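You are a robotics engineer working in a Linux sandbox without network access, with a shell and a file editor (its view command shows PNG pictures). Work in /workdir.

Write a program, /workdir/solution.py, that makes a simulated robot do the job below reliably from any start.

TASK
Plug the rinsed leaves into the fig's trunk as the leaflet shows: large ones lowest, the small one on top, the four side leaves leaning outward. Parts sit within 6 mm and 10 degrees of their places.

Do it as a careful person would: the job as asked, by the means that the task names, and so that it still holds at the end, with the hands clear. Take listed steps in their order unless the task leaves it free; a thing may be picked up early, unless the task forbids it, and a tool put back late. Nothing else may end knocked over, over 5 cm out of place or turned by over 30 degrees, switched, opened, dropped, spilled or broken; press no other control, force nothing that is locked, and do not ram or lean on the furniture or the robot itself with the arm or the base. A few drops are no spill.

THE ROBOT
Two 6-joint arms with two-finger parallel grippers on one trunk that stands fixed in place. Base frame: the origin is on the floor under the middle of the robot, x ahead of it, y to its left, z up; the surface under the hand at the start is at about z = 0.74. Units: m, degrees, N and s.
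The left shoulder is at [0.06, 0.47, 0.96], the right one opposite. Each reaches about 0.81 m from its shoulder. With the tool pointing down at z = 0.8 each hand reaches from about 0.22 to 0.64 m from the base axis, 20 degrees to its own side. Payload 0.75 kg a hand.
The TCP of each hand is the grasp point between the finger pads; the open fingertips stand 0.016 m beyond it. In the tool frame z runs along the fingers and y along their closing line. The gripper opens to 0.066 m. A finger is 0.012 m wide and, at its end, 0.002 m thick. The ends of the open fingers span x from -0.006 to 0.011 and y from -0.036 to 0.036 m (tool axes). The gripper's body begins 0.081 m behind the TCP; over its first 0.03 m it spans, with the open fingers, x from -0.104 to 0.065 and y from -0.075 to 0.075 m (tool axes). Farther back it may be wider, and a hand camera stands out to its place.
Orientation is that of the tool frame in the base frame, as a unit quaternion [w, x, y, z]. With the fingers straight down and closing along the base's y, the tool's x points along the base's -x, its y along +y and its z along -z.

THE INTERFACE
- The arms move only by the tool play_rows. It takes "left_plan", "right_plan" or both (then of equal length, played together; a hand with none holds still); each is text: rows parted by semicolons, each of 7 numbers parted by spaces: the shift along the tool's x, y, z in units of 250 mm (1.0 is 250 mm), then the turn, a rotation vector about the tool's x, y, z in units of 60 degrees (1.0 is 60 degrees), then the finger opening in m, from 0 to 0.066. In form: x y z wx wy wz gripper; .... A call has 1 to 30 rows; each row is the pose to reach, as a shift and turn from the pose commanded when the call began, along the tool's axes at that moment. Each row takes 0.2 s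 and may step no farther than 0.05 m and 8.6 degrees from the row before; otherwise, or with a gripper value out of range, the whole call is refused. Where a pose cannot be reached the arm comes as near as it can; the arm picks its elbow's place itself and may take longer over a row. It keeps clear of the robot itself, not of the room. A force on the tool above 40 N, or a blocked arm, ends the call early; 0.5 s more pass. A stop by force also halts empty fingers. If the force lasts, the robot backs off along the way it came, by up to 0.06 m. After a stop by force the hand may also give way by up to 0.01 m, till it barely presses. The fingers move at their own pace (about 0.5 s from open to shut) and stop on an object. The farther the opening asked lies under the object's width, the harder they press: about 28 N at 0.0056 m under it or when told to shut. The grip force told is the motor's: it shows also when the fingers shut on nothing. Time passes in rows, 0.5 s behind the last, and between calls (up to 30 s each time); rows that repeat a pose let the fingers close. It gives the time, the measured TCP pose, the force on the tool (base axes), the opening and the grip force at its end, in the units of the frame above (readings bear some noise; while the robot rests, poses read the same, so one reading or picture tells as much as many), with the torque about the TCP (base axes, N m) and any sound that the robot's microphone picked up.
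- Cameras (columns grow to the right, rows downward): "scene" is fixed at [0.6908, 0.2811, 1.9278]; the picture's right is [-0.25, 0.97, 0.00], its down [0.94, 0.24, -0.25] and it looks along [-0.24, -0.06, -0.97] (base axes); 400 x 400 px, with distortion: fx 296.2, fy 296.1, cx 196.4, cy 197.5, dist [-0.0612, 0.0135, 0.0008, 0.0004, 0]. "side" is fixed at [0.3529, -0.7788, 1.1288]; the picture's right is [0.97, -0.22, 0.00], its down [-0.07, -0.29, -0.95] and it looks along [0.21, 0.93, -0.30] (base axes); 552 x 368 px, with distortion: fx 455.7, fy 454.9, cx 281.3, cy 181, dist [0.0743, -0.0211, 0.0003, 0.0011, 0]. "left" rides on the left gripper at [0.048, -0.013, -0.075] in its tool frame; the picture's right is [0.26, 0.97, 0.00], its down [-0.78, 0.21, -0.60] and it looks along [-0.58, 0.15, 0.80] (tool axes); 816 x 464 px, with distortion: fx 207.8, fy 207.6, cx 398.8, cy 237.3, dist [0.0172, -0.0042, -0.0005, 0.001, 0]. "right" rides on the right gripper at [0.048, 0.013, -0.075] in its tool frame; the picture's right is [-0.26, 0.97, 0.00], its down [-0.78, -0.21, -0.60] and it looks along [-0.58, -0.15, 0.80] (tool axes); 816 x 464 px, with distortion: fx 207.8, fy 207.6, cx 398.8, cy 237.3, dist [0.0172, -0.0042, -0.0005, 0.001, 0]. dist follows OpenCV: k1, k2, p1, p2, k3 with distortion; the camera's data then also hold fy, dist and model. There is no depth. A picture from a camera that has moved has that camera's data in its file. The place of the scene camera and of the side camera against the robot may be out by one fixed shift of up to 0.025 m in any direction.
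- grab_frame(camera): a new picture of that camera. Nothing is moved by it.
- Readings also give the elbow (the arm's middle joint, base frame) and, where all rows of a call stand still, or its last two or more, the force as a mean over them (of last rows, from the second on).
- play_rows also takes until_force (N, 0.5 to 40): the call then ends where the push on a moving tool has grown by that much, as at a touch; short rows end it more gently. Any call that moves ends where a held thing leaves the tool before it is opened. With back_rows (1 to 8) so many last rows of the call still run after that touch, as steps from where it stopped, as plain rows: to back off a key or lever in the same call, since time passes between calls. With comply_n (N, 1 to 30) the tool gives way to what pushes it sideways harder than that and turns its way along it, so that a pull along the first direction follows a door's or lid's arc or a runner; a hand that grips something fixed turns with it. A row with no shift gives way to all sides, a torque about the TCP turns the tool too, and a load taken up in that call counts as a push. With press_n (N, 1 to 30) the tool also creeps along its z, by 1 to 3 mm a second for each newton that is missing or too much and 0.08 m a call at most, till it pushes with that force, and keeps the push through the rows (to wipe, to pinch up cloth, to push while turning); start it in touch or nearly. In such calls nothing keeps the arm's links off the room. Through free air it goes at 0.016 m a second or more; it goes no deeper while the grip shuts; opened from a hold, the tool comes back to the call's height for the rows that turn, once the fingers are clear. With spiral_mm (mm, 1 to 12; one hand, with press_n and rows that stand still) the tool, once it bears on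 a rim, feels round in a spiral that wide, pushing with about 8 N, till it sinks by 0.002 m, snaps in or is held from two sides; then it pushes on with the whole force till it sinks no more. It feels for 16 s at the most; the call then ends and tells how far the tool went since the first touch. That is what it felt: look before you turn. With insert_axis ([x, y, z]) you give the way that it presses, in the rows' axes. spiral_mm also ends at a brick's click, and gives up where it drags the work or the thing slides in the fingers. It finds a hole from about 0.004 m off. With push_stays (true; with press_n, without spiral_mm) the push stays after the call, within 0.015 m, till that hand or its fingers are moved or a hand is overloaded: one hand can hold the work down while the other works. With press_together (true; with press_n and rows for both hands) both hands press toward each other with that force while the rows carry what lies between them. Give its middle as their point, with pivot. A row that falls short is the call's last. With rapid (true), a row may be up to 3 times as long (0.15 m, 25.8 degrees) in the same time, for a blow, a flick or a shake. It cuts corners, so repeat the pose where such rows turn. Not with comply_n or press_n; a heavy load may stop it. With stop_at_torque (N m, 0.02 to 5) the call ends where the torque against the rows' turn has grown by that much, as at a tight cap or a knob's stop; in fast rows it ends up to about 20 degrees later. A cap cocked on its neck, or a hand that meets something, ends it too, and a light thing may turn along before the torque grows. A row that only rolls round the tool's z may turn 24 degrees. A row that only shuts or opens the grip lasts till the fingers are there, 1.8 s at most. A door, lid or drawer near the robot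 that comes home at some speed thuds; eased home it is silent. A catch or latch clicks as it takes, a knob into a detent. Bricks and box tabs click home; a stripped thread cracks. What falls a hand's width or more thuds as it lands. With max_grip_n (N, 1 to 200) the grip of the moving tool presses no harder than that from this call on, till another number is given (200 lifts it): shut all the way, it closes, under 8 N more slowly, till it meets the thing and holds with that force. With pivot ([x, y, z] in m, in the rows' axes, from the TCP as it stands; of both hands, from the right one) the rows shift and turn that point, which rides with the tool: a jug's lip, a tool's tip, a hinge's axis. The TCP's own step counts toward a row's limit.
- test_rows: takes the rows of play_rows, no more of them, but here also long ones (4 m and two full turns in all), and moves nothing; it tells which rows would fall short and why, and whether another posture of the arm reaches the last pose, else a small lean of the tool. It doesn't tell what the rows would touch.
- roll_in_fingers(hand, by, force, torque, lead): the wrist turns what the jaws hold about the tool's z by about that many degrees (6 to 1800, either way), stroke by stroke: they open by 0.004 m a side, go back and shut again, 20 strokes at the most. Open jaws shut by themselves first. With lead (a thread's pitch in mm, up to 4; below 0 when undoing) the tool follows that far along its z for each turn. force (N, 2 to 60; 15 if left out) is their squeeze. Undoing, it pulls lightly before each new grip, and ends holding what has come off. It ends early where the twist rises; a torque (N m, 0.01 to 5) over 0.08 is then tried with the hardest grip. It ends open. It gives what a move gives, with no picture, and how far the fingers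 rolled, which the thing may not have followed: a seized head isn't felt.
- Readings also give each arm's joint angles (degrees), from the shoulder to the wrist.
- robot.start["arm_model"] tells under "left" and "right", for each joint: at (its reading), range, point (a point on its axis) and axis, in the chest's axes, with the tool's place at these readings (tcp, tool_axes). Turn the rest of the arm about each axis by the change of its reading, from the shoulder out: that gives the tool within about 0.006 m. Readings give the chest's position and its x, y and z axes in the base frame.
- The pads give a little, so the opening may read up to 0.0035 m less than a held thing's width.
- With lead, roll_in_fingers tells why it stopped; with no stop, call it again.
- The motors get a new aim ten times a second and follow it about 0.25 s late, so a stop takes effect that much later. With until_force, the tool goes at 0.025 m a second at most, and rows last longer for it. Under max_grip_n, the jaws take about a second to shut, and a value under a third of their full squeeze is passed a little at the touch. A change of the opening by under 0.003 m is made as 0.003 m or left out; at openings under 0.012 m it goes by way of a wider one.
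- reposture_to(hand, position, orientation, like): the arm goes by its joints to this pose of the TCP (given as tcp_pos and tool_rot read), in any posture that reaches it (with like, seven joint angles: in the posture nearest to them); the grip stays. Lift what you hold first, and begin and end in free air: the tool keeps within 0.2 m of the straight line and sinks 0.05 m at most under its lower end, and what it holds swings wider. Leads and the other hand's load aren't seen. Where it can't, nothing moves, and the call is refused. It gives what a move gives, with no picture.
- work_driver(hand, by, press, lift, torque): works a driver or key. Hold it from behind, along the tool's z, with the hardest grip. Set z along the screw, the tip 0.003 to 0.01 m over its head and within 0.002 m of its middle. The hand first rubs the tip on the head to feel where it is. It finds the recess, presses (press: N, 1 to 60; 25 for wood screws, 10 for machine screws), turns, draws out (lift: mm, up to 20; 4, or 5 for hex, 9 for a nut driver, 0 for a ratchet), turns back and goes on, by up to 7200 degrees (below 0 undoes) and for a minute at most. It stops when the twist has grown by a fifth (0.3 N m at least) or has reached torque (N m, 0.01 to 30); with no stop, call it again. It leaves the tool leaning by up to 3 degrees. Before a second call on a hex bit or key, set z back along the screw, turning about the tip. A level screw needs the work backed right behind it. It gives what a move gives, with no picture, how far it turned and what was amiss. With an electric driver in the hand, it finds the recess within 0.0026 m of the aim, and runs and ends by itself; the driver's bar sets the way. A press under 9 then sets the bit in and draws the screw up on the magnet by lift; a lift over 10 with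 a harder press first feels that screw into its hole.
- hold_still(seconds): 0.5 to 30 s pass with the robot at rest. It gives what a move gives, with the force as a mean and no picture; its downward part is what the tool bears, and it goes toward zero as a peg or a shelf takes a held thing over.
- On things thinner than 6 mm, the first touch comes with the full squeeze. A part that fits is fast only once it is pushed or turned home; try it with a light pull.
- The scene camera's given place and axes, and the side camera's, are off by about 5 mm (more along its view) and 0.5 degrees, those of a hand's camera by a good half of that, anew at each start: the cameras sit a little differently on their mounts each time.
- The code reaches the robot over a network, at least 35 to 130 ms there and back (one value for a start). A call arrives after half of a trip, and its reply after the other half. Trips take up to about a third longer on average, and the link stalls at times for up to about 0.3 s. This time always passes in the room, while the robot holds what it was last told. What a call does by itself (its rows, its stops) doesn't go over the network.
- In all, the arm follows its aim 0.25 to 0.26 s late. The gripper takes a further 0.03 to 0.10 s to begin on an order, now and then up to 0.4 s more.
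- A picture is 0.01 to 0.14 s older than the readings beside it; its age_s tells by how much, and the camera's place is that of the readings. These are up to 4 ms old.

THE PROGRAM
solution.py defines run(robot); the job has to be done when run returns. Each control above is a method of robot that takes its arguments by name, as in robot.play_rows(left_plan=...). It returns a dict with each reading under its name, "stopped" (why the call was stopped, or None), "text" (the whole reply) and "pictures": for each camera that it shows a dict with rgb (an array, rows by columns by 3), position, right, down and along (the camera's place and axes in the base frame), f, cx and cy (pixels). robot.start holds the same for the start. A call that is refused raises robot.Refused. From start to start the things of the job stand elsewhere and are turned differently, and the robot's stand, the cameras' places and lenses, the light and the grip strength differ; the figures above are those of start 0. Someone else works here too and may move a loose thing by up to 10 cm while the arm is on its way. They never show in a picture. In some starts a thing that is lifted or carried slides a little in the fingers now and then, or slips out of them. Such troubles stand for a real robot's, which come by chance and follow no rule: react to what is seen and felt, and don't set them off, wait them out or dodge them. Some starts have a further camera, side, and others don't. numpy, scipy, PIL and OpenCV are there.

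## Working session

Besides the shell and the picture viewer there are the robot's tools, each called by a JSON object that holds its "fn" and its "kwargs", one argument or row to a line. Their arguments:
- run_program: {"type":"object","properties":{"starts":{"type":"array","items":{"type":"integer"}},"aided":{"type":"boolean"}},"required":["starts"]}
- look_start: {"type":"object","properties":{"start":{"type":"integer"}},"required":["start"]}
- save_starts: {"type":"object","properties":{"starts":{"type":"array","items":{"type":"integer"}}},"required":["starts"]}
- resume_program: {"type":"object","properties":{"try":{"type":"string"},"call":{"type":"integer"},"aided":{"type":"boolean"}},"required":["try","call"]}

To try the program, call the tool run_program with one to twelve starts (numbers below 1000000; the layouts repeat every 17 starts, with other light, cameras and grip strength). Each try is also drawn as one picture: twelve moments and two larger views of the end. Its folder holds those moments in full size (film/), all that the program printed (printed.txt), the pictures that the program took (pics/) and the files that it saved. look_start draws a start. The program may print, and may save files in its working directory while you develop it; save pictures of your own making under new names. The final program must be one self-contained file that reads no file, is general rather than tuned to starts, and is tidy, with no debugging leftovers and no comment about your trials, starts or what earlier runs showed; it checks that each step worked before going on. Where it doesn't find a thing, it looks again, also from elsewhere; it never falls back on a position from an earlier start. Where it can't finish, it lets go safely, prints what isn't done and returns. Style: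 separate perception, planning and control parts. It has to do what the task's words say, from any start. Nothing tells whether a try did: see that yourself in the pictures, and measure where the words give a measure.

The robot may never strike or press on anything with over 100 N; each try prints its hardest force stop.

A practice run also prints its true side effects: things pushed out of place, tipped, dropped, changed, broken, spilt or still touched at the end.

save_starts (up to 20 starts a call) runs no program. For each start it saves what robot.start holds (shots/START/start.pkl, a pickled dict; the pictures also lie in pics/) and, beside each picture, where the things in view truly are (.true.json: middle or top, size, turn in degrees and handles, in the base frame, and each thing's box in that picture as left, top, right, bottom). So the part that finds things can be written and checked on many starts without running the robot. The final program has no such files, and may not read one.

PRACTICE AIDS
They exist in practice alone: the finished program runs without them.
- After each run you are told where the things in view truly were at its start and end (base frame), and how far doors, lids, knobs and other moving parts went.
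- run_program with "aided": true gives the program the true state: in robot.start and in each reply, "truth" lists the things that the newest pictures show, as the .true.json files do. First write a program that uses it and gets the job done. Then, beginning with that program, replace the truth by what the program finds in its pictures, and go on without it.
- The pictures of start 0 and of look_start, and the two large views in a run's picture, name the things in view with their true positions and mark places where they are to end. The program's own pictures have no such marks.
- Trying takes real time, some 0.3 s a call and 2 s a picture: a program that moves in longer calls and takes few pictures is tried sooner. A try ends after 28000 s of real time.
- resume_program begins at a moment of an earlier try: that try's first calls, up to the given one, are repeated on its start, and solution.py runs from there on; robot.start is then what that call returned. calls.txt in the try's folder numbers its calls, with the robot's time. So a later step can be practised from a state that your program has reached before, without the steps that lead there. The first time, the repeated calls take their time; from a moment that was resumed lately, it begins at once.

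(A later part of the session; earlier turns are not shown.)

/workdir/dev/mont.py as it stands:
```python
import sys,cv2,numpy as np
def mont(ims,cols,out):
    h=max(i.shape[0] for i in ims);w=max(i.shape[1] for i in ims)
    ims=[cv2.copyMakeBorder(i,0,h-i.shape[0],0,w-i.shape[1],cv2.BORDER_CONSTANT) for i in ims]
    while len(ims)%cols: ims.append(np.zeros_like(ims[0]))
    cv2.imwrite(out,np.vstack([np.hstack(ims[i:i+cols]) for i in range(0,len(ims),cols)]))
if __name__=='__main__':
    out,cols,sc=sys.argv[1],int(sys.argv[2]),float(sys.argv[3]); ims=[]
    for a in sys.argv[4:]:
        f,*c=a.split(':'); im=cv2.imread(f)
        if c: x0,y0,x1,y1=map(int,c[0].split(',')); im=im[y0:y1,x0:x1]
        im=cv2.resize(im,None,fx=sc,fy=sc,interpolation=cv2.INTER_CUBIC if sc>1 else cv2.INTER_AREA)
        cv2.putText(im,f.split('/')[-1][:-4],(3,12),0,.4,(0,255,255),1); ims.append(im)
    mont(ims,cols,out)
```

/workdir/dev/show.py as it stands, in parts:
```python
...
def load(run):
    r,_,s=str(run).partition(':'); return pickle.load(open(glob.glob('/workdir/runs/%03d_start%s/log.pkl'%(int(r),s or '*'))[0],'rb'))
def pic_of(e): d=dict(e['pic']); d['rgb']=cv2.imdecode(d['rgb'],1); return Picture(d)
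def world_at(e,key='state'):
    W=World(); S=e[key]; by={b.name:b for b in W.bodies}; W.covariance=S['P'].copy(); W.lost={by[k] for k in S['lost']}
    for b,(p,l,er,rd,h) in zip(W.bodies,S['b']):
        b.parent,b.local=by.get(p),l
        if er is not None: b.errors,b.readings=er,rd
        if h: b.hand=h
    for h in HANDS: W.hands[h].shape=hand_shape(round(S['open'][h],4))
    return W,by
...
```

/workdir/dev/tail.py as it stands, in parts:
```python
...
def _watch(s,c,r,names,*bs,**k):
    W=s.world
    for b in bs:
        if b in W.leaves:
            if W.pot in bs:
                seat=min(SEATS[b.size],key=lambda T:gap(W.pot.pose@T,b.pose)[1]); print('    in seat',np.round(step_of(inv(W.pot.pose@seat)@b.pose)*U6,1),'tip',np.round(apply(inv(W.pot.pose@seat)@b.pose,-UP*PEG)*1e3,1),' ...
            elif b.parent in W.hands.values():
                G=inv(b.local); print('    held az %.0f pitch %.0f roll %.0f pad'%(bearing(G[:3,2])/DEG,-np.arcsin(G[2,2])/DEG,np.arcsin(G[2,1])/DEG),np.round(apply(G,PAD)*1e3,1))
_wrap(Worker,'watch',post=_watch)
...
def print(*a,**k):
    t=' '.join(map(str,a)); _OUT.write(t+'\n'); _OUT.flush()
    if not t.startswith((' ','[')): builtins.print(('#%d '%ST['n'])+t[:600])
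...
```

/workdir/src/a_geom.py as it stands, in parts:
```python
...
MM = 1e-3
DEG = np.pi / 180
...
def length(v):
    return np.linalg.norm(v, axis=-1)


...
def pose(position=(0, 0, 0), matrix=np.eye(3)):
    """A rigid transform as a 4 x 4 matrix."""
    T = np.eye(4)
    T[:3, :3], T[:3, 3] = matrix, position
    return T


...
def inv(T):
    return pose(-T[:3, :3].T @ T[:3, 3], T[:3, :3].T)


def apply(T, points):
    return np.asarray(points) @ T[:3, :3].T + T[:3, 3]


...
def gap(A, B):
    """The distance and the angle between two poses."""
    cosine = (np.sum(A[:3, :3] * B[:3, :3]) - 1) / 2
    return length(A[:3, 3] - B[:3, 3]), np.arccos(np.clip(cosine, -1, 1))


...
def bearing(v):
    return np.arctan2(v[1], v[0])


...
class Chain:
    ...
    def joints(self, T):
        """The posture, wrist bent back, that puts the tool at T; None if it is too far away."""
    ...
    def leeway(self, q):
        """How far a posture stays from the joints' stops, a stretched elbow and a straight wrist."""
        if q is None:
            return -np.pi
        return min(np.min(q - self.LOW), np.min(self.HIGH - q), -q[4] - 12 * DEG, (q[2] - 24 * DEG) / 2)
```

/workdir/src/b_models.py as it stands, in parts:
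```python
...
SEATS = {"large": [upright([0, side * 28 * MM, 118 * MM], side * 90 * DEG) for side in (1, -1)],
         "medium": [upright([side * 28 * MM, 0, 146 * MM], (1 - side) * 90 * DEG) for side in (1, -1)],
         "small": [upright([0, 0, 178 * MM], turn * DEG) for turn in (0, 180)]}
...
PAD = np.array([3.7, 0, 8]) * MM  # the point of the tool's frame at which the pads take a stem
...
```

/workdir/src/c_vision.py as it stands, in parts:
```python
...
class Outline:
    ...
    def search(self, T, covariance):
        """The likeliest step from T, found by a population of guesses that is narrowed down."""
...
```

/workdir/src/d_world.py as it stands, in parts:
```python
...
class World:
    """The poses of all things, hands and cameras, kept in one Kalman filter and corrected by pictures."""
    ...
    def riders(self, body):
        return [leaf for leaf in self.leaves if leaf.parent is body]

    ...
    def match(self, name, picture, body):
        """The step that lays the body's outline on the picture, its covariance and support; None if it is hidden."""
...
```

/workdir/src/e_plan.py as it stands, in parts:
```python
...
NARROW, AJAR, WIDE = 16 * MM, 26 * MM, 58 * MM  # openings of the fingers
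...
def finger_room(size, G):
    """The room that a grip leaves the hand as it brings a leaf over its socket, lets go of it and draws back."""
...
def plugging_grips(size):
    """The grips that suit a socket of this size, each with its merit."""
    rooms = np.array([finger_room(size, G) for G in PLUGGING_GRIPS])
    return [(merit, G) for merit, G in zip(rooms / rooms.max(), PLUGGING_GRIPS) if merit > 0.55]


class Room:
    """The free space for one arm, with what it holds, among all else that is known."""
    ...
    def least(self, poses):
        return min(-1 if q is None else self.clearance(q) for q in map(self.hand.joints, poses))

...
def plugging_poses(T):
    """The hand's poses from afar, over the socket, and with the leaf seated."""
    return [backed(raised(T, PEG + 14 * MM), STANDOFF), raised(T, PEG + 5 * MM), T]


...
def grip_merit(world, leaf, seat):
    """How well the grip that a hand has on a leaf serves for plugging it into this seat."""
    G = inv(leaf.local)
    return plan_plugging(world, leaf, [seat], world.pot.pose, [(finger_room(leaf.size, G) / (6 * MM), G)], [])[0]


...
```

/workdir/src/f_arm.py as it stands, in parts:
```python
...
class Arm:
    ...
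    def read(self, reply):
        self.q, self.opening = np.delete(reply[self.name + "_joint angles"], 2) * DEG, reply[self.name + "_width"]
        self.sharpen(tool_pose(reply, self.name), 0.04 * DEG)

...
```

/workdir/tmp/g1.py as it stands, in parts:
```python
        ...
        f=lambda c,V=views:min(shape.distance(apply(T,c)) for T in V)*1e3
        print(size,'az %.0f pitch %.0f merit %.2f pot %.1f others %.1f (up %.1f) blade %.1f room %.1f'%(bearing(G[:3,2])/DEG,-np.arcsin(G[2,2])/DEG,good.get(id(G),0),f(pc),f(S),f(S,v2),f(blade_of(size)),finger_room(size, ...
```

View /workdir/tmp/a.png

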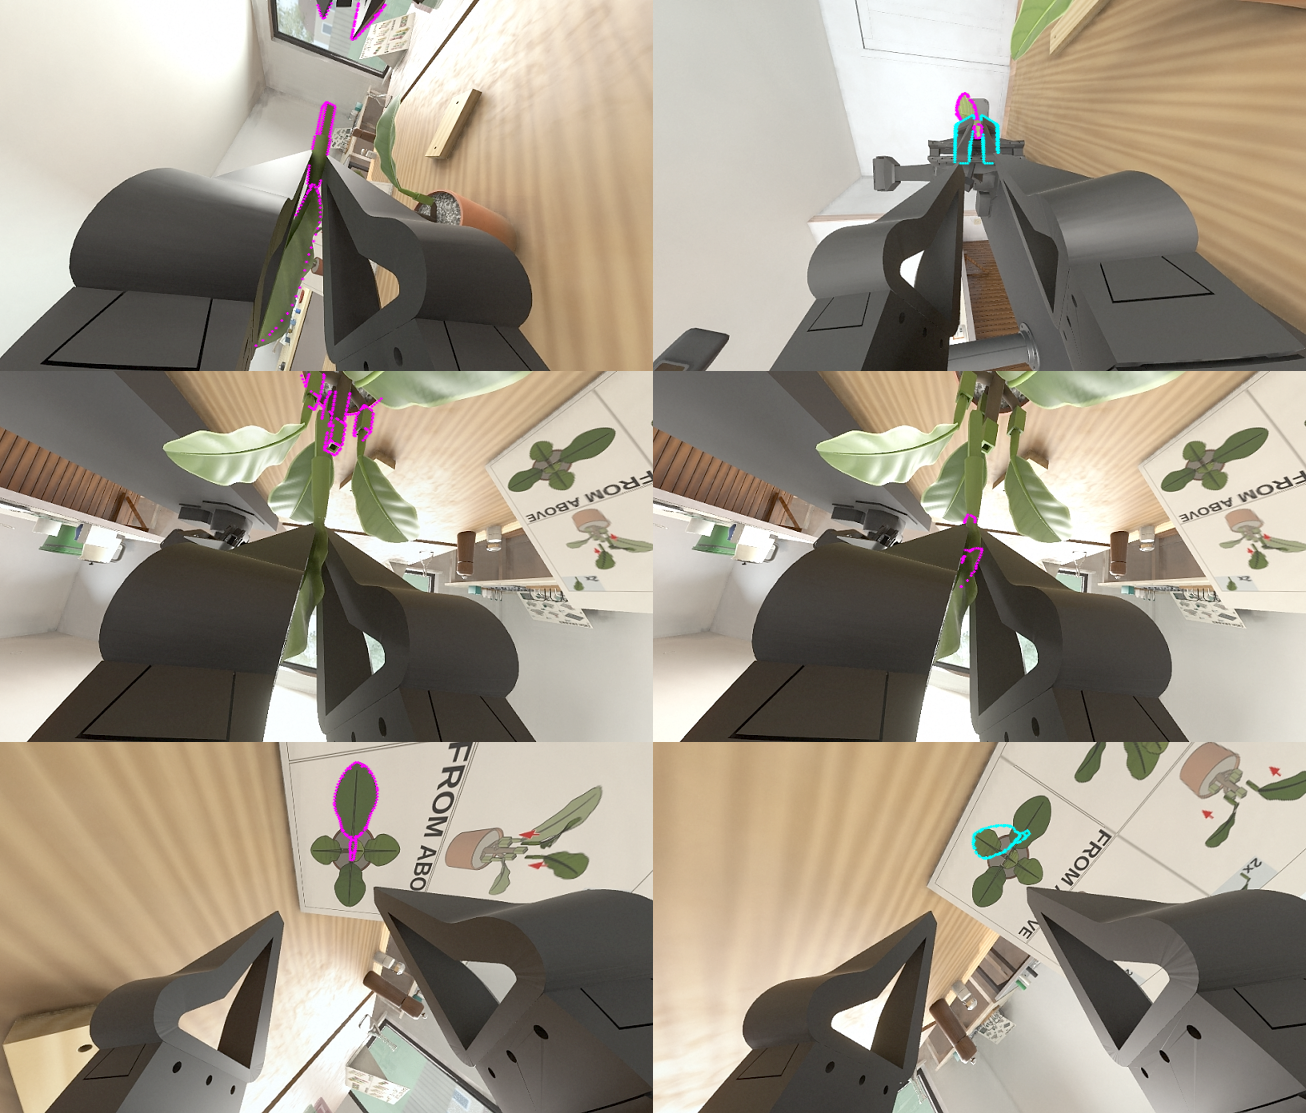

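```bash
cd /workdir; cat dev/off.py | head -30; cat > tmp/s1.py <<'E'
exec(open('/workdir/dev/show.py').read().split("if __name__")[0])
for run,ns in (('33:75',range(223,229)),('33:78',range(217,226)),('33:74',range(204,211))):
    L={e['n']:e for e in load(run)['log']}
    print(run,[(n,round(L[n]['state']['open']['left']*1e3,1)) for n in ns])
for size in SEATS:
    print(size,[(round(m,2),round(bearing(G[:3,2])/DEG),round(-np.arcsin(G[2,2])/DEG),round(finger_room(size,G)*1e3,1)) for m,G in plugging_grips(size)])
L={e['n']:e for e in load('33:75')['log']}
ims=[cv2.resize(pic_of(L[n]).image.astype(np.uint8)[0:380,280:520,::-1],None,fx=2.4,fy=2.4,interpolation=cv2.INTER_CUBIC) for n in (224,227)]
cv2.imwrite('/workdir/tmp/a.png',np.hstack(ims))
E
python3 tmp/s1.py
```

```text
import sys,pickle,json,time,glob,types
import os
sys.path.insert(0,'/workdir/dev')
for f in sorted(glob.glob('/workdir/src/[a-z]_*.py')): exec(compile(open(f).read(),f,'exec'))
np.set_printoptions(precision=2,suppress=True,linewidth=200)
from mont import mont
def draw(pic,sets,crop=None,s=2,gamma=1):
    im=cv2.resize((255*(pic.image[...,::-1]/255)**gamma).astype('uint8'),None,fx=s,fy=s,interpolation=cv2.INTER_CUBIC)
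    for U,col in sets:
        for u in U:
            if abs(u).max()<3000: cv2.circle(im,tuple((((u+.5)*s-.5)*16).astype(int)),12,col,-1,cv2.LINE_AA,4)
    if crop is not None: x0,y0,x1,y1=[max(0,int(v)) for v in crop]; im=im[int(y0*s):int(y1*s),int(x0*s):int(x1*s)]
    return im
def start(n): return pickle.load(open(f'/workdir/shots/{n}/start.pkl','rb'))
def truth(n): 
    d={}
    for f in glob.glob(f'/workdir/shots/{n}/pics/*.true.json'):
        for t in json.load(open(f))['things']: d[(t['name'],tuple(t['centre']))]=t
    return list(d.values())
def world_of(n):
    import os
    st=start(n); W=World(); f=f'/workdir/tmp/w{n}.pkl'
    for h in HANDS: W.note_arm(h,np.delete(st[h+'_joint angles'],2)*DEG,st[h+'_width'])
    if not os.path.exists(f):
        pic=Picture(st['pictures']['scene']); W.place(W.cameras['scene'],None,pic.pose,spread(15,.6))
        for b in [W.pot]+W.blocks: W.seek('scene',pic,b,[.5,0],[.25,.48])
        d=[t for t in truth(n) if t['name'].startswith('pot')][0]['centre']-W.pot.pose[:3,3]; d[2]=0
        pickle.dump([upright([*(b.pose[:3,3]+d)[:2],TABLE],heading(b.pose)) for b in [W.pot]+W.blocks],open(f,'wb'))
    for b,T in zip([W.pot]+W.blocks,pickle.load(open(f,'rb'))): W.place(b,None,T,spread(1,1))
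    W.lost=set()
33:75 [(223, 17.2), (224, 7.3), (225, 7.3), (226, 1.7), (227, 1.7), (228, 15.8)]
33:78 [(217, 20.3), (218, 7.3), (219, 5.3), (220, 5.3), (221, 5.3), (222, 5.3), (223, 4.7), (224, 4.7), (225, 4.7)]
33:74 [(204, 20.4), (205, 7.0), (206, 7.0), (207, 7.0), (208, 7.0), (209, 7.0), (210, 7.0)]
large [(np.float64(0.61), 105, 0, np.float64(4.2)), (np.float64(0.97), 112, 0, np.float64(6.7)), (np.float64(0.98), 112, 8, np.float64(6.7)), (np.float64(0.95), 112, 16, np.float64(6.5)), (np.float64(0.96), 120, 0, np.float64(6.6)), (np.float64(0.98), 120, 8, np.float64(6.7)), (np.float64(0.94), 120, 16, np.float64(6.5)), (np.float64(0.99), 128, 0, np.float64(6.8)), (np.float64(0.98), 128, 8, np.float64(6.8)), (np.float64(0.94), 128, 16, np.float64(6.4)), (np.float64(1.0), 135, 0, np.float64(6.9)), (np.float64(0.97), 135, 8, np.float64(6.7)), (np.float64(0.78), 135, 16, np.float64(5.4)), (np.float64(0.99), 142, 0, np.float64(6.8)), (np.float64(0.98), 142, 8, np.float64(6.7)), (np.float64(0.68), 142, 16, np.float64(4.7)), (np.float64(0.96), 150, 0, np.float64(6.6)), (np.float64(1.0), -150, 0, np.float64(6.8)), (np.float64(0.98), -142, 0, np.float64(6.8)), (np.float64(0.98), -142, 8, np.float64(6.7)), (np.float64(0.68), -142, 16, np.float64(4.7)), (np.float64(0.98), -135, 0, np.float64(6.7)), (np.float64(0.97), -135, 8, np.float64(6.7)), (np.float64(0.78), -135, 16, np.float64(5.4)), (np.float64(0.98), -128, 0, np.float64(6.8)), (np.float64(0.98), -128, 8, np.float64(6.8)), (np.float64(0.94), -128, 16, np.float64(6.5)), (np.float64(1.0), -120, 0, np.float64(6.8)), (np.float64(0.99), -120, 8, np.float64(6.8)), (np.float64(0.96), -120, 16, np.float64(6.6)), (np.float64(0.99), -112, 0, np.float64(6.8)), (np.float64(0.98), -112, 8, np.float64(6.8)), (np.float64(0.95), -112, 16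, np.float64(6.6)), (np.float64(0.61), -105, 0, np.float64(4.2))]
medium [(np.float64(0.96), 150, 0, np.float64(6.6)), (np.float64(0.98), 150, 8, np.float64(6.7)), (np.float64(0.85), 150, 16, np.float64(5.8)), (np.float64(0.97), 158, 0, np.float64(6.7)), (np.float64(0.98), 158, 8, np.float64(6.7)), (np.float64(0.94), 158, 16, np.float64(6.4)), (np.float64(0.99), 165, 0, np.float64(6.8)), (np.float64(0.99), 165, 8, np.float64(6.8)), (np.float64(0.94), 165, 16, np.float64(6.4)), (np.float64(0.96), 172, 0, np.float64(6.6)), (np.float64(0.98), 172, 8, np.float64(6.7)), (np.float64(0.94), 172, 16, np.float64(6.5)), (np.float64(0.97), 180, 0, np.float64(6.6)), (np.float64(0.98), 180, 8, np.float64(6.7)), (np.float64(0.95), 180, 16, np.float64(6.5)), (np.float64(0.98), -173, 0, np.float64(6.7)), (np.float64(0.98), -173, 8, np.float64(6.8)), (np.float64(0.95), -173, 16, np.float64(6.5)), (np.float64(1.0), -165, 0, np.float64(6.9)), (np.float64(0.99), -165, 8, np.float64(6.8)), (np.float64(0.95), -165, 16, np.float64(6.5)), (np.float64(0.99), -158, 0, np.float64(6.8)), (np.float64(0.99), -158, 8, np.float64(6.8)), (np.float64(0.95), -158, 16, np.float64(6.5)), (np.float64(1.0), -150, 0, np.float64(6.8)), (np.float64(0.99), -150, 8, np.float64(6.8)), (np.float64(0.86), -150, 16, np.float64(5.9))]
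small [(np.float64(0.83), 98, 45, np.float64(3.4)), (np.float64(1.0), 105, 45, np.float64(4.1)), (np.float64(0.98), 112, 45, np.float64(4.0)), (np.float64(0.98), -112, 45, np.float64(4.0)), (np.float64(1.0), -105, 45, np.float64(4.1)), (np.float64(0.83), -98, 45, np.float64(3.4))]
```

View /workdir/tmp/a.png

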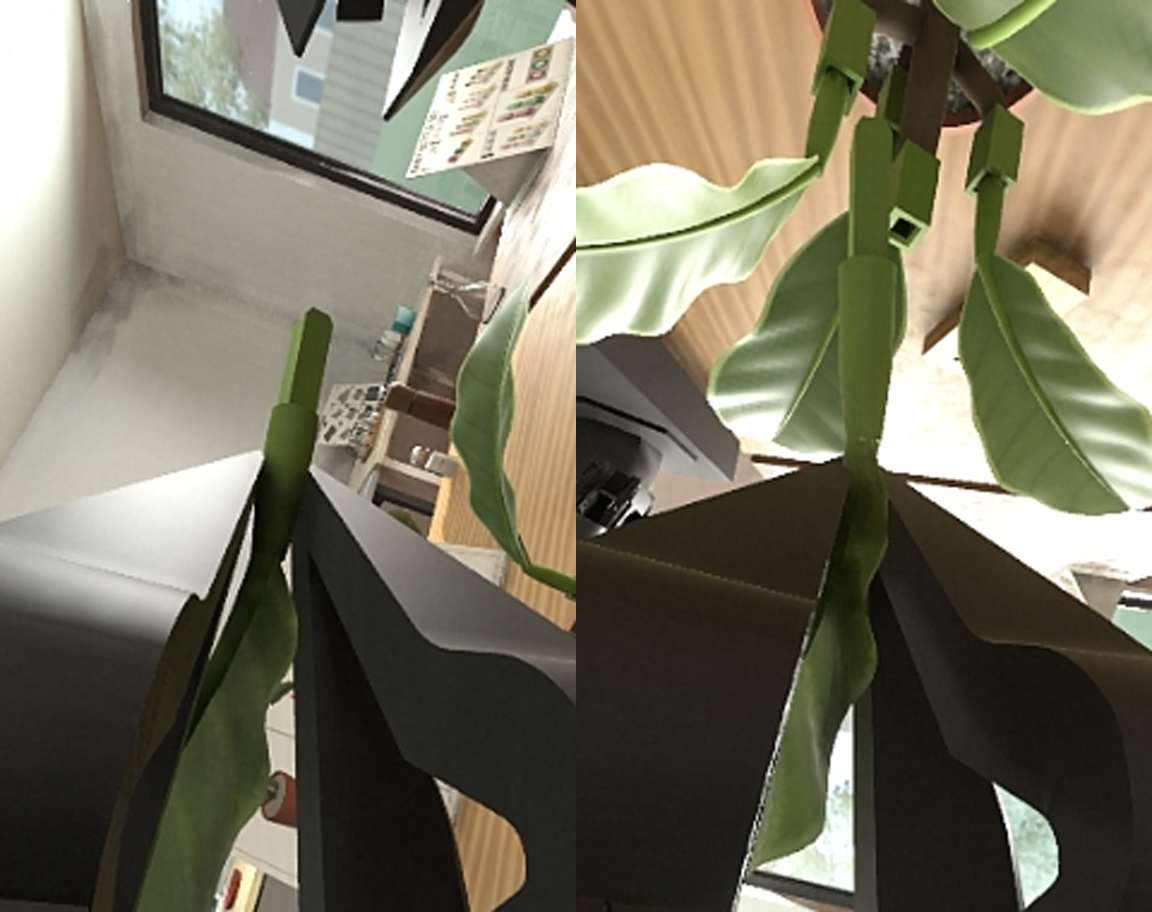

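```bash
cd /workdir; cat > tmp/s2.py <<'E'
exec(open('/workdir/dev/show.py').read().split("if __name__")[0])
for run,ns in (('33:74',(205,206,207,208)),('33:78',(218,220,222))):
    L={e['n']:e for e in load(run)['log']}
    for n in ns:
        W,by=world_at(L[n],'after'); leaf=by['small leaf of the long block']; W.limit=L[8]['state']['b'][[b.name for b in W.bodies].index('pot')][1][0,3]+.13
        G=inv(leaf.local); hand=W.hands['left']
        for seat in SEATS['small']:
            P=plugging_poses(W.pot.pose@seat@G)
            room=Room(W,'left',NARROW,[W.pot,*W.hands.values(),*W.riders(W.pot),leaf])
            print(run,n,'merit %.2f'%grip_merit(W,leaf,seat),'fr %.1f'%(finger_room('small',G)*1e3),'ease',[round(hand.parent.chain.leeway(hand.joints(T))/DEG,1) for T in P],'room %.0f'%(room.least(P)*1e3),'az %.0f pitch %.0f roll %.0f pad'%(bearing(G[:3,2])/DEG,-np.arcsin(G[2,2])/DEG,np.arcsin(G[2,1])/DEG),np.round(apply(G,PAD)*1e3,1))
E
python3 tmp/s2.py
cat > tmp/s3.py <<'E'
import glob,re,collections
# hand-over approach views
C=collections.Counter(); bad=[]
for f in sorted(glob.glob('/workdir/runs/02[45]_start*/trace.txt')+glob.glob('/workdir/runs/03[03]_start*/trace.txt')):
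    L=open(f).read().split('\n'); i=0
    for i,l in enumerate(L):
        m=re.search(r'\] take (\w+) (.* leaf of the \w+ block) \2',l)
        if not m: continue
        t=m.group(1)[0]; seq={}; 
        for k in L[i+1:i+80]:
            if k.strip().startswith('grip') or 'Trying' in k: break
            mm=re.match(r'\s+#(\d+) (\w) sees (.{11}|\w+ hand): (\w+)(?: n(\d+) s([\d.]+))?',k)
            if mm: seq.setdefault((mm.group(2)==t,'hand' in mm.group(3)),[]).append((mm.group(4)[0],mm.group(5),mm.group(6)))
        if (False,False) not in seq: continue
        key=tuple(''.join(x[0] for x in seq.get(k,[]))[:3] for k in ((True,False),(True,True),(False,False),(False,True)))
        C[key]+=1
        if 'F' in key[0] or 'N' in key[0]: bad.append((f[14:25],seq[(True,False)],seq[(True,True)]))
print('taker:leaf, taker:hand, giver:leaf, giver:hand')
for k,v in C.most_common(): print(k,v)
for b in bad: print(b)
E
python3 tmp/s3.py
```

```text
33:74 205 merit -inf fr 3.6 ease [-180.0, -180.0, -180.0] room -1000 az -100 pitch 45 roll -2 pad [-0.1 -1.  19.9]
33:74 205 merit 0.20 fr 3.6 ease [np.float64(2.4), np.float64(1.6), np.float64(2.4)] room 40 az -100 pitch 45 roll -2 pad [-0.1 -1.  19.9]
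33:74 206 merit -inf fr 3.6 ease [-180.0, -180.0, -180.0] room -1000 az -100 pitch 45 roll -2 pad [-0.1 -1.  19.9]
33:74 206 merit 0.05 fr 3.6 ease [np.float64(1.2), np.float64(0.4), np.float64(1.0)] room 40 az -100 pitch 45 roll -2 pad [-0.1 -1.  19.9]
33:74 207 merit -inf fr 3.5 ease [-180.0, -180.0, -180.0] room -1000 az -100 pitch 45 roll -2 pad [-0.  -1.4 19.8]
33:74 207 merit -inf fr 3.5 ease [np.float64(0.7), np.float64(-0.0), np.float64(0.6)] room 40 az -100 pitch 45 roll -2 pad [-0.  -1.4 19.8]
33:74 208 merit -inf fr 3.5 ease [-180.0, -180.0, -180.0] room -1000 az -100 pitch 45 roll -2 pad [-0.  -1.4 19.8]
33:74 208 merit -inf fr 3.5 ease [np.float64(0.7), np.float64(-0.0), np.float64(0.6)] room 40 az -100 pitch 45 roll -2 pad [-0.  -1.4 19.8]
33:78 218 merit -inf fr 3.9 ease [-180.0, -180.0, -180.0] room -1000 az -105 pitch 46 roll -2 pad [-0.2 -0.8 19.4]
33:78 218 merit 0.65 fr 3.9 ease [np.float64(8.7), np.float64(7.6), np.float64(9.6)] room 40 az -105 pitch 46 roll -2 pad [-0.2 -0.8 19.4]
33:78 220 merit -inf fr 0.5 ease [-180.0, -180.0, -180.0] room -1000 az -103 pitch 37 roll -2 pad [-0.2 -3.  26.1]
33:78 220 merit 0.09 fr 0.5 ease [np.float64(12.3), np.float64(10.3), np.float64(11.9)] room 40 az -103 pitch 37 roll -2 pad [-0.2 -3.  26.1]
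33:78 222 merit -inf fr -2.2 ease [-180.0, -180.0, -180.0] room -1000 az -102 pitch 35 roll -1 pad [-0.1 -2.3 26.2]
33:78 222 merit -inf fr -2.2 ease [np.float64(13.3), np.float64(11.2), np.float64(12.6)] room 40 az -102 pitch 35 roll -1 pad [-0.1 -2.3 26.2]
taker:leaf, taker:hand, giver:leaf, giver:hand
('TTT', 'TTT', 'TTT', 'NTT') 130
('TTT', 'TTT', 'TTT', 'TTT') 128
('TTT', 'TTT', 'TTT', 'FTT') 26
('TTT', 'FTT', 'TTT', 'NTT') 20
('TTT', 'FFF', 'TTT', 'NTT') 20
('TTT', 'FFF', 'TTT', 'TTT') 10
('TTT', 'FTT', 'TTT', 'TTT') 9
('TTT', 'FTF', 'TTT', 'NTT') 6
('TTT', 'TTT', 'TTT', 'FFF') 5
('TTT', 'TTT', 'TTT', 'FFT') 3
('TTT', 'TFF', 'TTT', 'NTT') 3
('TTT', 'TTT', 'TTT', 'NTF') 3
('TTT', 'TTT', 'TTT', 'TTF') 2
('TTT', 'FFT', 'TTT', 'NTT') 2
('FTT', 'TTT', 'TTT', 'NTT') 2
('FTT', 'TTT', 'TTT', 'TTT') 2
('F', 'T', 'F', 'N') 2
('TTT', 'FFT', 'TTT', 'TTT') 1
('TTT', 'TTT', 'TTT', 'NFF') 1
('TTT', 'FFF', 'TTT', 'NFT') 1
('TTT', 'TTT', 'TTT', 'NFT') 1
('FFF', 'TTT', 'TTT', 'NTT') 1
('TTT', 'FTT', 'TTT', 'FTT') 1
('TTT', 'TTT', 'FFF', 'NNN') 1
('TTT', 'TTF', 'TTT', 'NTT') 1
('TTT', 'TTT', 'TTT', 'NNN') 1
('TTT', 'FTF', 'TTT', 'TTT') 1
('F', 'F', 'F', 'N') 1
('F', 'F', 'F', 'T') 1
('TTT', 'TTT', 'TTT', 'FNF') 1
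('TTT', 'FTT', 'TTT', 'FTF') 1
('TTT', 'TTF', 'TTT', 'FFF') 1
('FFT', 'TTT', 'TTT', 'TTT') 1
('TTT', 'TTT', 'TTT', 'FTF') 1
('FFF', 'FFF', 'TTT', 'TTT') 1
('TTT', 'TTT', 'TTT', 'TFT') 1
('TTT', 'FTT', 'TTT', 'FFF') 1
('TTT', 'FFT', 'TTT', 'FTT') 1
('TTT', 'TTT', 'TTT', 'NNT') 1
('024_start24', [('F', '136', '0.40'), ('T', '162', '0.46'), ('T', '168', '0.45'), ('T', '177', '0.42'), ('T', '182', '0.41'), ('T', '185', '0.39')], [('T', '172', '0.53'), ('T', '117', '0.55'), ('T', '102', '0.47'), ('T', '88', '0.42'), ('F', '83', '0.29'), ('T', '83', '0.33')])
('024_start24', [('F', '103', '0.25'), ('T', '149', '0.90'), ('T', '152', '0.90'), ('T', '154', '0.75'), ('T', '151', '0.85'), ('T', '159', '0.84')], [('T', '234', '0.69'), ('T', '186', '0.65'), ('T', '154', '0.71'), ('T', '123', '0.70'), ('T', '117', '0.58'), ('T', '118', '0.81')])
('025_start29', [('F', '101', '0.42'), ('F', '115', '0.35'), ('F', '132', '0.39'), ('F', '133', '0.26')], [('T', '180', '0.75'), ('T', '183', '0.79'), ('T', '163', '0.84'), ('T', '140', '0.74')])
('025_start33', [('F', '113', '0.48'), ('T', '86', '0.89'), ('T', '88', '0.82'), ('T', '76', '0.84'), ('T', '76', '0.85'), ('T', '79', '0.77')], [('T', '72', '0.93'), ('T', '72', '0.97'), ('T', '68', '0.99'), ('T', '66', '0.98'), ('T', '66', '0.97'), ('T', '66', '0.98')])
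('030_start54', [('F', '113', '0.20')], [('T', '192', '0.68')])
('030_start54', [('F', '125', '0.44')], [('F', '174', '0.45')])
('030_start54', [('F', '119', '0.35')], [('F', '134', '0.37')])
('030_start54', [('F', '117', '0.17')], [('T', '176', '0.57')])
('030_start55', [('F', '81', '0.47'), ('T', '114', '0.62'), ('T', '120', '0.64'), ('T', '116', '0.73')], [('T', '172', '0.62'), ('T', '136', '0.68'), ('T', '132', '0.67'), ('T', '122', '0.70')])
('033_start74', [('F', '105', '0.47'), ('F', '120', '0.37'), ('T', '134', '0.58'), ('T', '138', '0.52'), ('T', '130', '0.62')], [('T', '170', '0.55'), ('T', '181', '0.52'), ('T', '172', '0.41'), ('T', '153', '0.42'), ('T', '155', '0.43')])
('033_start74', [('F', '81', '0.00'), ('F', '93', '0.00'), ('F', '100', '0.15'), ('F', '84', '0.05'), ('F', '80', '0.00'), ('F', '88', '0.04')], [('F', '145', '0.10'), ('F', '145', '0.12'), ('F', '125', '0.12'), ('F', '120', '0.12'), ('F', '121', '0.17'), ('F', '130', '0.19')])
```

```bash
cd /workdir; cat > tmp/s4.py <<'E'
exec(open('/workdir/dev/show.py').read().split("if __name__")[0])
for f in sorted(glob.glob('/workdir/runs/02[45]_start*/log.pkl')+glob.glob('/workdir/runs/03[03]_start*/log.pkl')):
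    log=pickle.load(open(f,'rb'))['log']; W0=World(); names=[b.name for b in W0.bodies]; last={}
    for e in log:
        S=e.get('after',e['state'])
        for nm,(p,l,*_) in zip(names,S['b']):
            if 'leaf' in nm and p and 'hand' in p and e['name']==p.split()[0]:
                op=S['open'][e['name']]*1e3; G=inv(l)
                if nm in last and last[nm][0]==p and op<14:
                    _,l0,op0,n0=last[nm]; G0=inv(l0); d=apply(G,PAD)-apply(G0,PAD); a=gap(l,l0)[1]/DEG
                    if e['n']-n0<8 and (abs(op-op0)>.6 or length(d)>4.5*MM or a>12):
                        ft=[x for x in e['fits'] if x[0]==nm]
                        print(f[14:25],e['n'],nm[:6],'open %.1f->%.1f'%(op0,op),'pad z %.0f'%(apply(G0,PAD)[2]*1e3),'d',(d*1e3).round(),'turn %.0f'%a, ft and ft[0][2] and ('n%d s%.2f'%ft[0][2][:2],ft[0][1]))
                last[nm]=(p,l,op,e['n'])
E
python3 tmp/s4.py; grep -h "left the tool" runs/02[45]_start*/trace.txt runs/03[03]_start*/trace.txt | grep Trying | cut -c1-110; grep -h -E "grip . 0 -> 0.00[0-3]|grip . 0 -> 0.0$" runs/*/trace.txt | awk '{print $5}' | sort | uniq -c
```

```text
024_start17 67 large  open 7.0->7.0 pad z 14 d [-5. -0. -1.] turn 24 ('n80 s0.77', True)
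024_start17 69 large  open 7.0->7.0 pad z 13 d [3. 0. 1.] turn 22 ('n75 s0.45', True)
024_start24 117 large  open 7.0->7.0 pad z 19 d [-1.  1.  2.] turn 13 ('n76 s0.67', True)
024_start24 175 medium open 7.0->7.2 pad z 13 d [-7.  2.  2.] turn 17 ('n91 s0.74', True)
024_start24 188 medium open 7.2->7.0 pad z 15 d [-6.  1. -4.] turn 29 ('n111 s0.75', True)
024_start24 190 medium open 7.0->7.0 pad z 11 d [ 3. -4.  2.] turn 14 ('n99 s0.72', True)
024_start25 44 large  open 7.0->7.0 pad z 20 d [3. 4. 1.] turn 2 ('n120 s0.84', True)
024_start25 85 large  open 6.1->5.3 pad z 16 d [ 0.  0. -0.] turn 0 []
024_start25 86 large  open 5.3->5.3 pad z 16 d [-0. -0. -0.] turn 18 ('n41 s0.88', True)
025_start30 50 large  open 6.9->5.0 pad z 13 d [-2.  1. -0.] turn 8 ('n61 s0.97', True)
030_start50 137 medium open 7.2->7.2 pad z 14 d [ 1. -0.  5.] turn 4 ('n94 s0.84', True)
030_start50 175 medium open 7.2->7.2 pad z 14 d [-1.  0.  6.] turn 4 ('n104 s0.91', True)
030_start52 76 large  open 6.3->5.0 pad z 15 d [1. 4. 2.] turn 5 ('n151 s0.81', True)
030_start53 149 medium open 7.2->7.2 pad z 13 d [0. 0. 5.] turn 1 ('n78 s0.91', True)
030_start54 48 large  open 7.3->4.3 pad z 16 d [-0. -0.  0.] turn 1 []
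030_start54 49 large  open 4.3->4.3 pad z 16 d [-4. -3.  3.] turn 14 ('n78 s0.83', True)
030_start54 122 medium open 7.3->5.1 pad z 14 d [ 3. -1. -1.] turn 8 ('n93 s0.95', True)
030_start54 173 medium open 7.3->5.4 pad z 13 d [ 0. -0.  0.] turn 0 ('n102 s0.15', False)
030_start57 78 large  open 7.3->7.3 pad z -12 d [1. 3. 5.] turn 3 ('n148 s0.86', True)
030_start57 178 medium open 7.0->6.9 pad z 13 d [-5.  0. -1.] turn 32 ('n82 s0.87', True)
033_start74 214 small  open 7.0->7.0 pad z 20 d [-1. -2.  1.] turn 24 ('n102 s0.76', True)
033_start74 218 small  open 7.4->7.8 pad z 21 d [ 1.  5. -2.] turn 20 ('n126 s0.85', True)
033_start75 178 medium open 7.3->7.3 pad z 13 d [ 1. -1.  5.] turn 1 ('n90 s1.00', True)
033_start75 226 small  open 7.3->1.7 pad z 18 d [-0.  1. -0.] turn 0 []
033_start75 227 small  open 1.7->1.7 pad z 18 d [ 0. -4.  1.] turn 45 ('n48 s0.63', True)
033_start78 71 large  open 7.0->7.0 pad z 15 d [-5. -5.  5.] turn 62 ('n85 s0.20', False)
033_start78 219 small  open 7.3->5.3 pad z 19 d [-0. -0.  0.] turn 0 []
033_start78 220 small  open 5.3->5.3 pad z 19 d [ 0. -2.  7.] turn 9 ('n119 s0.88', True)
033_start78 253 small  open 7.0->7.0 pad z 18 d [-0. -1.  6.] turn 3 ('n130 s0.83', True)
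033_start81 157 medium open 6.9->6.9 pad z 14 d [-2. -0. -1.] turn 24 ('n50 s0.71', True)
033_start81 159 medium open 6.9->6.9 pad z 13 d [-1.  0.  1.] turn 22 ('n50 s0.51', True)
033_start84 251 small  open 4.4->4.4 pad z -11 d [5. 0. 1.] turn 11 ('n87 s0.90', True)
033_start85 61 large  open 6.9->6.7 pad z 15 d [-5. -0. -0.] turn 17 ('n168 s0.90', True)
033_start85 116 medium open 4.3->4.3 pad z -11 d [-0.  0. -5.] turn 2 ('n141 s0.92', True)
Trying again: the right arm was stopped: stopped in row 6 (right hand): the held thing left the tool; the comm
Trying again: the right arm was stopped: stopped in row 15 (right hand): the held thing left the tool; the com
Trying again: the right arm was stopped: stopped in row 25 (right hand): the held thing left the tool; the com
    121 0.0
      1 0.0005
      1 0.0029
      2 0.0038
```

```bash
cd /workdir; s=78; grep -n -E "^\[|Trying|#2(5[0-9]|6[0-9]|7[0-9]|8[0-3]) .* sees (pot|small)|in seat" runs/033_start$s/trace.txt | awk -F: '$1>'$(grep -n "#249 " runs/033_start$s/trace.txt | head -1 | cut -d: -f1) | cut -d: -f2- | cut -c1-140 | head -120
```

```text
   #250 l sees small leaf : True n131 s0.85 m1 [ 0.4 -0.8  0.7 -1.   0.1  0. ]
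   #251 r sees small leaf : True n77 s0.91 m3 [-4.7 -1.2 -0.2  1.3 -1.1 -0.8]
[c571 t831 r1080 cpu115] line_up small leaf of the long block
   #252 l sees pot: True n222 s0.85 m2 [-7.   5.5  1.3  0.1  2.  -0. ]
   #253 l sees small leaf : True n130 s0.83 WIDE(0.61) m3 [ 0.7  1.4 -6.3  0.3 -1.  -2.4]
   #254 l sees pot: True n259 s0.87 m0 [-0.2 -1.  -0.7 -0.1  0.3 -0. ]
   #255 l sees small leaf : True n135 s0.82 m0 [ 0.   0.1 -0.  -0.2 -0.2 -0.3]
[c580 t850 r1100 cpu118] enter small leaf of the long block
   #256 l sees pot: True n279 s0.87 m0 [ 0.1 -0.4 -0.5  0.   0.   0.1]
   #256 l sees small leaf : True n135 s0.75 m0 [ 0.1  0.1  0.1 -0.1 -0.   0.1]
   #257 r sees pot: True n288 s0.87 m2 [ 6.4 -2.7  0.6 -0.5 -0.5 -0.9]
   #257 r sees small leaf : True n80 s0.94 m6 [-0.6 -1.9 -0.5  3.3 -0.5 -0.3]
    in seat [-0.5 -3.  27.7  2.8 -0.1 -0.5] tip [-0.4 -2.1  9.7] pot tilt 0.1
   #258 l sees pot: True n288 s0.84 m0 [ 0.1 -0.3  0.  -0.  -0.  -0. ]
   #258 l sees small leaf : True n124 s0.77 m0 [0.  0.1 0.  0.  0.  0.2]
   #259 r sees pot: True n301 s0.87 m0 [ 0.5 -0.1 -0.2  0.  -0.1  0.1]
   #259 r sees small leaf : True n81 s0.87 m0 [-0.2 -0.1  0.1  0.3 -0.1 -0.1]
    in seat [-1.5 -0.7 22.   1.1 -0.8  0.3] tip [-1.3 -0.4  4. ] pot tilt 0.1
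   #260 l sees pot: True n288 s0.85 m0 [-0.  -0.   0.2  0.   0.  -0. ]
   #260 l sees small leaf : True n122 s0.85 m0 [ 0.   0.  -0.1 -0.   0.   0.1]
   #261 r sees pot: True n303 s0.87 m0 [ 0.  -0.   0.1  0.  -0.   0. ]
   #261 r sees small leaf : True n83 s0.90 m0 [-0.1 -0.1  0.1  0.1 -0.1 -0.1]
    in seat [-1.3 -1.1 22.5  1.2 -0.7  0.6] tip [-1.1 -0.7  4.5] pot tilt 0.1
   #262 l sees pot: True n290 s0.88 m0 [ 0.2  0.4  0.3  0.2 -0.   0.1]
   #262 l sees small leaf : True n105 s0.75 m0 [-0.1  0.1  0.   0.1  0.2  0.2]
   #263 r sees pot: True n292 s0.88 m0 [-0.1  0.   0.1 -0.  -0.   0. ]
   #263 r sees small leaf : True n75 s0.90 m0 [-0.1  0.1  0.1  0.3 -0.1 -0.2]
    in seat [-0.2 -0.9 15.   2.1 -1.2  1.2] tip [ 0.2 -0.3 -2.9] pot tilt 0.2
[c598 t867 r1124 cpu121] push_home small leaf of the long block
   #264 l sees pot: True n182 s0.85 m0 [-0.1  0.1  0.6  0.  -0.2 -0.1]
   #264 l sees small leaf : True n84 s0.83 m0 [ 0.   0.  -1.  -0.4  1.3  0.5]
   #265 r sees pot: True n273 s0.89 m0 [ 0.4 -0.1 -0.2 -0.  -0.1  0.1]
   #265 r sees small leaf : True n86 s0.91 m0 [-0.   0.   0.2  0.6  0.   0.2]
[c605 t878 r1134 cpu122] survey 
   #266 s sees pot: True n247 s0.76 m0 [ 0.5  0.1  0.1  0.1 -0.   0.1]
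[c606 t878 r1135 cpu122] put_pot_back 
[c606 t878 r1136 cpu122] carry_pot 
   #267 l sees pot: True n250 s0.73 m1 [-4.7 -2.7 -3.6 -1.6  0.4  0.8]
   #268 l sees pot: True n258 s0.72 m2 [ 1.3  1.3 -0.6  0.6 -0.3 -0.1]
   #269 l sees pot: True n242 s0.81 m0 [ 0.4 -0.4  0.1 -0.1 -0.2 -0.1]
   #270 l sees pot: True n223 s0.81 m0 [ 0.1 -0.  -0.  -0.  -0.1 -0. ]
   #271 l sees pot: True n231 s0.80 m0 [ 0.1 -0.1 -0.   0.  -0.1  0. ]
   #272 l sees pot: False n132 s0.23 m11 [27.3 12.2 17.   1.3 -2.3  1.8]
Trying again: the pot is not where it was expected.
[c632 t938 r1193 cpu124] recover 
[c637 t949 r1201 cpu126] survey 
   #273 s sees pot: False n436 s0.18 m3 [ 7.6 -3.8  0.  -0.   0.1  3.6]
   #273 s sees pot: False n423 s0.18 m2 [ 8.2 -4.1  0.  -0.   0.1  0.5]
   #273 s sees pot: True n337 s0.72 m0 [ 0.2  0.1  0.1  0.1  0.1 -0. ]
[c638 t949 r1207 cpu131] put_pot_back 
[c638 t949 r1207 cpu131] carry_pot 
   #274 l sees pot: True n248 s0.67 m0 [-0.2  1.2 -0.2  0.2 -0.3  0.3]
   #275 l sees pot: True n257 s0.73 m0 [ 0.   0.4  0.   0.1 -0.  -0. ]
   #276 l sees pot: True n247 s0.71 m0 [-0.1 -0.6  0.5 -0.2 -0.   0.1]
   #277 l sees pot: True n245 s0.70 m0 [-0.   0.3 -0.1  0.2 -0.  -0.1]
   #278 l sees pot: True n237 s0.73 m0 [-0.1 -0.1 -0.  -0.   0.  -0. ]
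   #279 l sees pot: True n265 s0.86 m7 [-18.3  -1.5   1.5  -0.1  -0.1   2.5]
[c665 t1004 r1257 cpu133] survey 
   #280 s sees pot: True n409 s0.63 m3 [-5.4  1.5 -0.1 -0.2 -0.   0.6]
[c666 t1004 r1258 cpu134] put_pot_back 
[c666 t1004 r1258 cpu134] push_pot left
Trying again: there is no free way for the left arm.
[c666 t1004 r1267 cpu143] recover 
[c673 t1028 r1277 cpu143] survey 
   #281 s sees pot: True n413 s0.62 m0 [-0.4 -0.5 -0.  -0.1  0.1  0.1]
[c674 t1028 r1278 cpu144] put_pot_back 
[c674 t1028 r1278 cpu144] push_pot left
   #282 l sees pot: True n259 s0.77 m1 [-1.5  1.7  0.3  0.8  1.  -0.2]
   #283 l sees pot: True n260 s0.77 m1 [-1.2 -0.4 -1.  -0.  -0.  -0.1]
[c682 t1044 r1291 cpu145] survey 
[c685 t1050 r1295 cpu145] inspect 
[c694 t1068 r1308 cpu148] survey 
[c695 t1068 r1309 cpu148] plant medium leaf of the long block
[c695 t1068 r1309 cpu148] pick_up medium leaf of the long block
[c695 t1068 r1309 cpu148] find_fallen medium leaf of the long block
[c702 t1110 r1347 cpu171] search medium leaf of the long block
[c709 t1134 r1367 cpu180] shove medium leaf of the long block left
[c715 t1160 r1379 cpu181] survey 
[c716 t1160 r1380 cpu181] plant medium leaf of the long block
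[c716 t1160 r1380 cpu181] pick_up medium leaf of the long block
[c716 t1160 r1380 cpu181] find_fallen medium leaf of the long block
[c732 t1211 r1429 cpu205] survey 
[c733 t1211 r1431 cpu205] plant medium leaf of the long block
[c733 t1211 r1431 cpu205] hand_over medium leaf of the long block
[c761 t1243 r1496 cpu211] hand_over medium leaf of the long block
[c785 t1281 r1546 cpu214] line_up medium leaf of the long block
[c794 t1306 r1572 cpu216] enter medium leaf of the long block
    in seat [-0.3 -0.7 27.  -0.1  0.2 -0.2] tip [-0.4 -0.7  9. ] pot tilt 0.3
    in seat [-1.1  0.6 23.1 -0.   0.3 -3.2] tip [-1.2  0.5  5.1] pot tilt 0.3
    in seat [ 0.2  0.1 23.9  0.1  1.3 -1.7] tip [-0.2  0.2  5.9] pot tilt 0.3
    in seat [ 0.3 -0.5 12.  -0.   1.3 -1.2] tip [-0.1 -0.5 -6. ] pot tilt 0.3
[c809 t1319 r1592 cpu219] push_home medium leaf of the long block
[c816 t1330 r1602 cpu220] survey 
[c820 t1341 r1608 cpu221] inspect 
[c822 t1345 r1611 cpu221] leave 
[c822 t1345 r1611 cpu221] recover 
```

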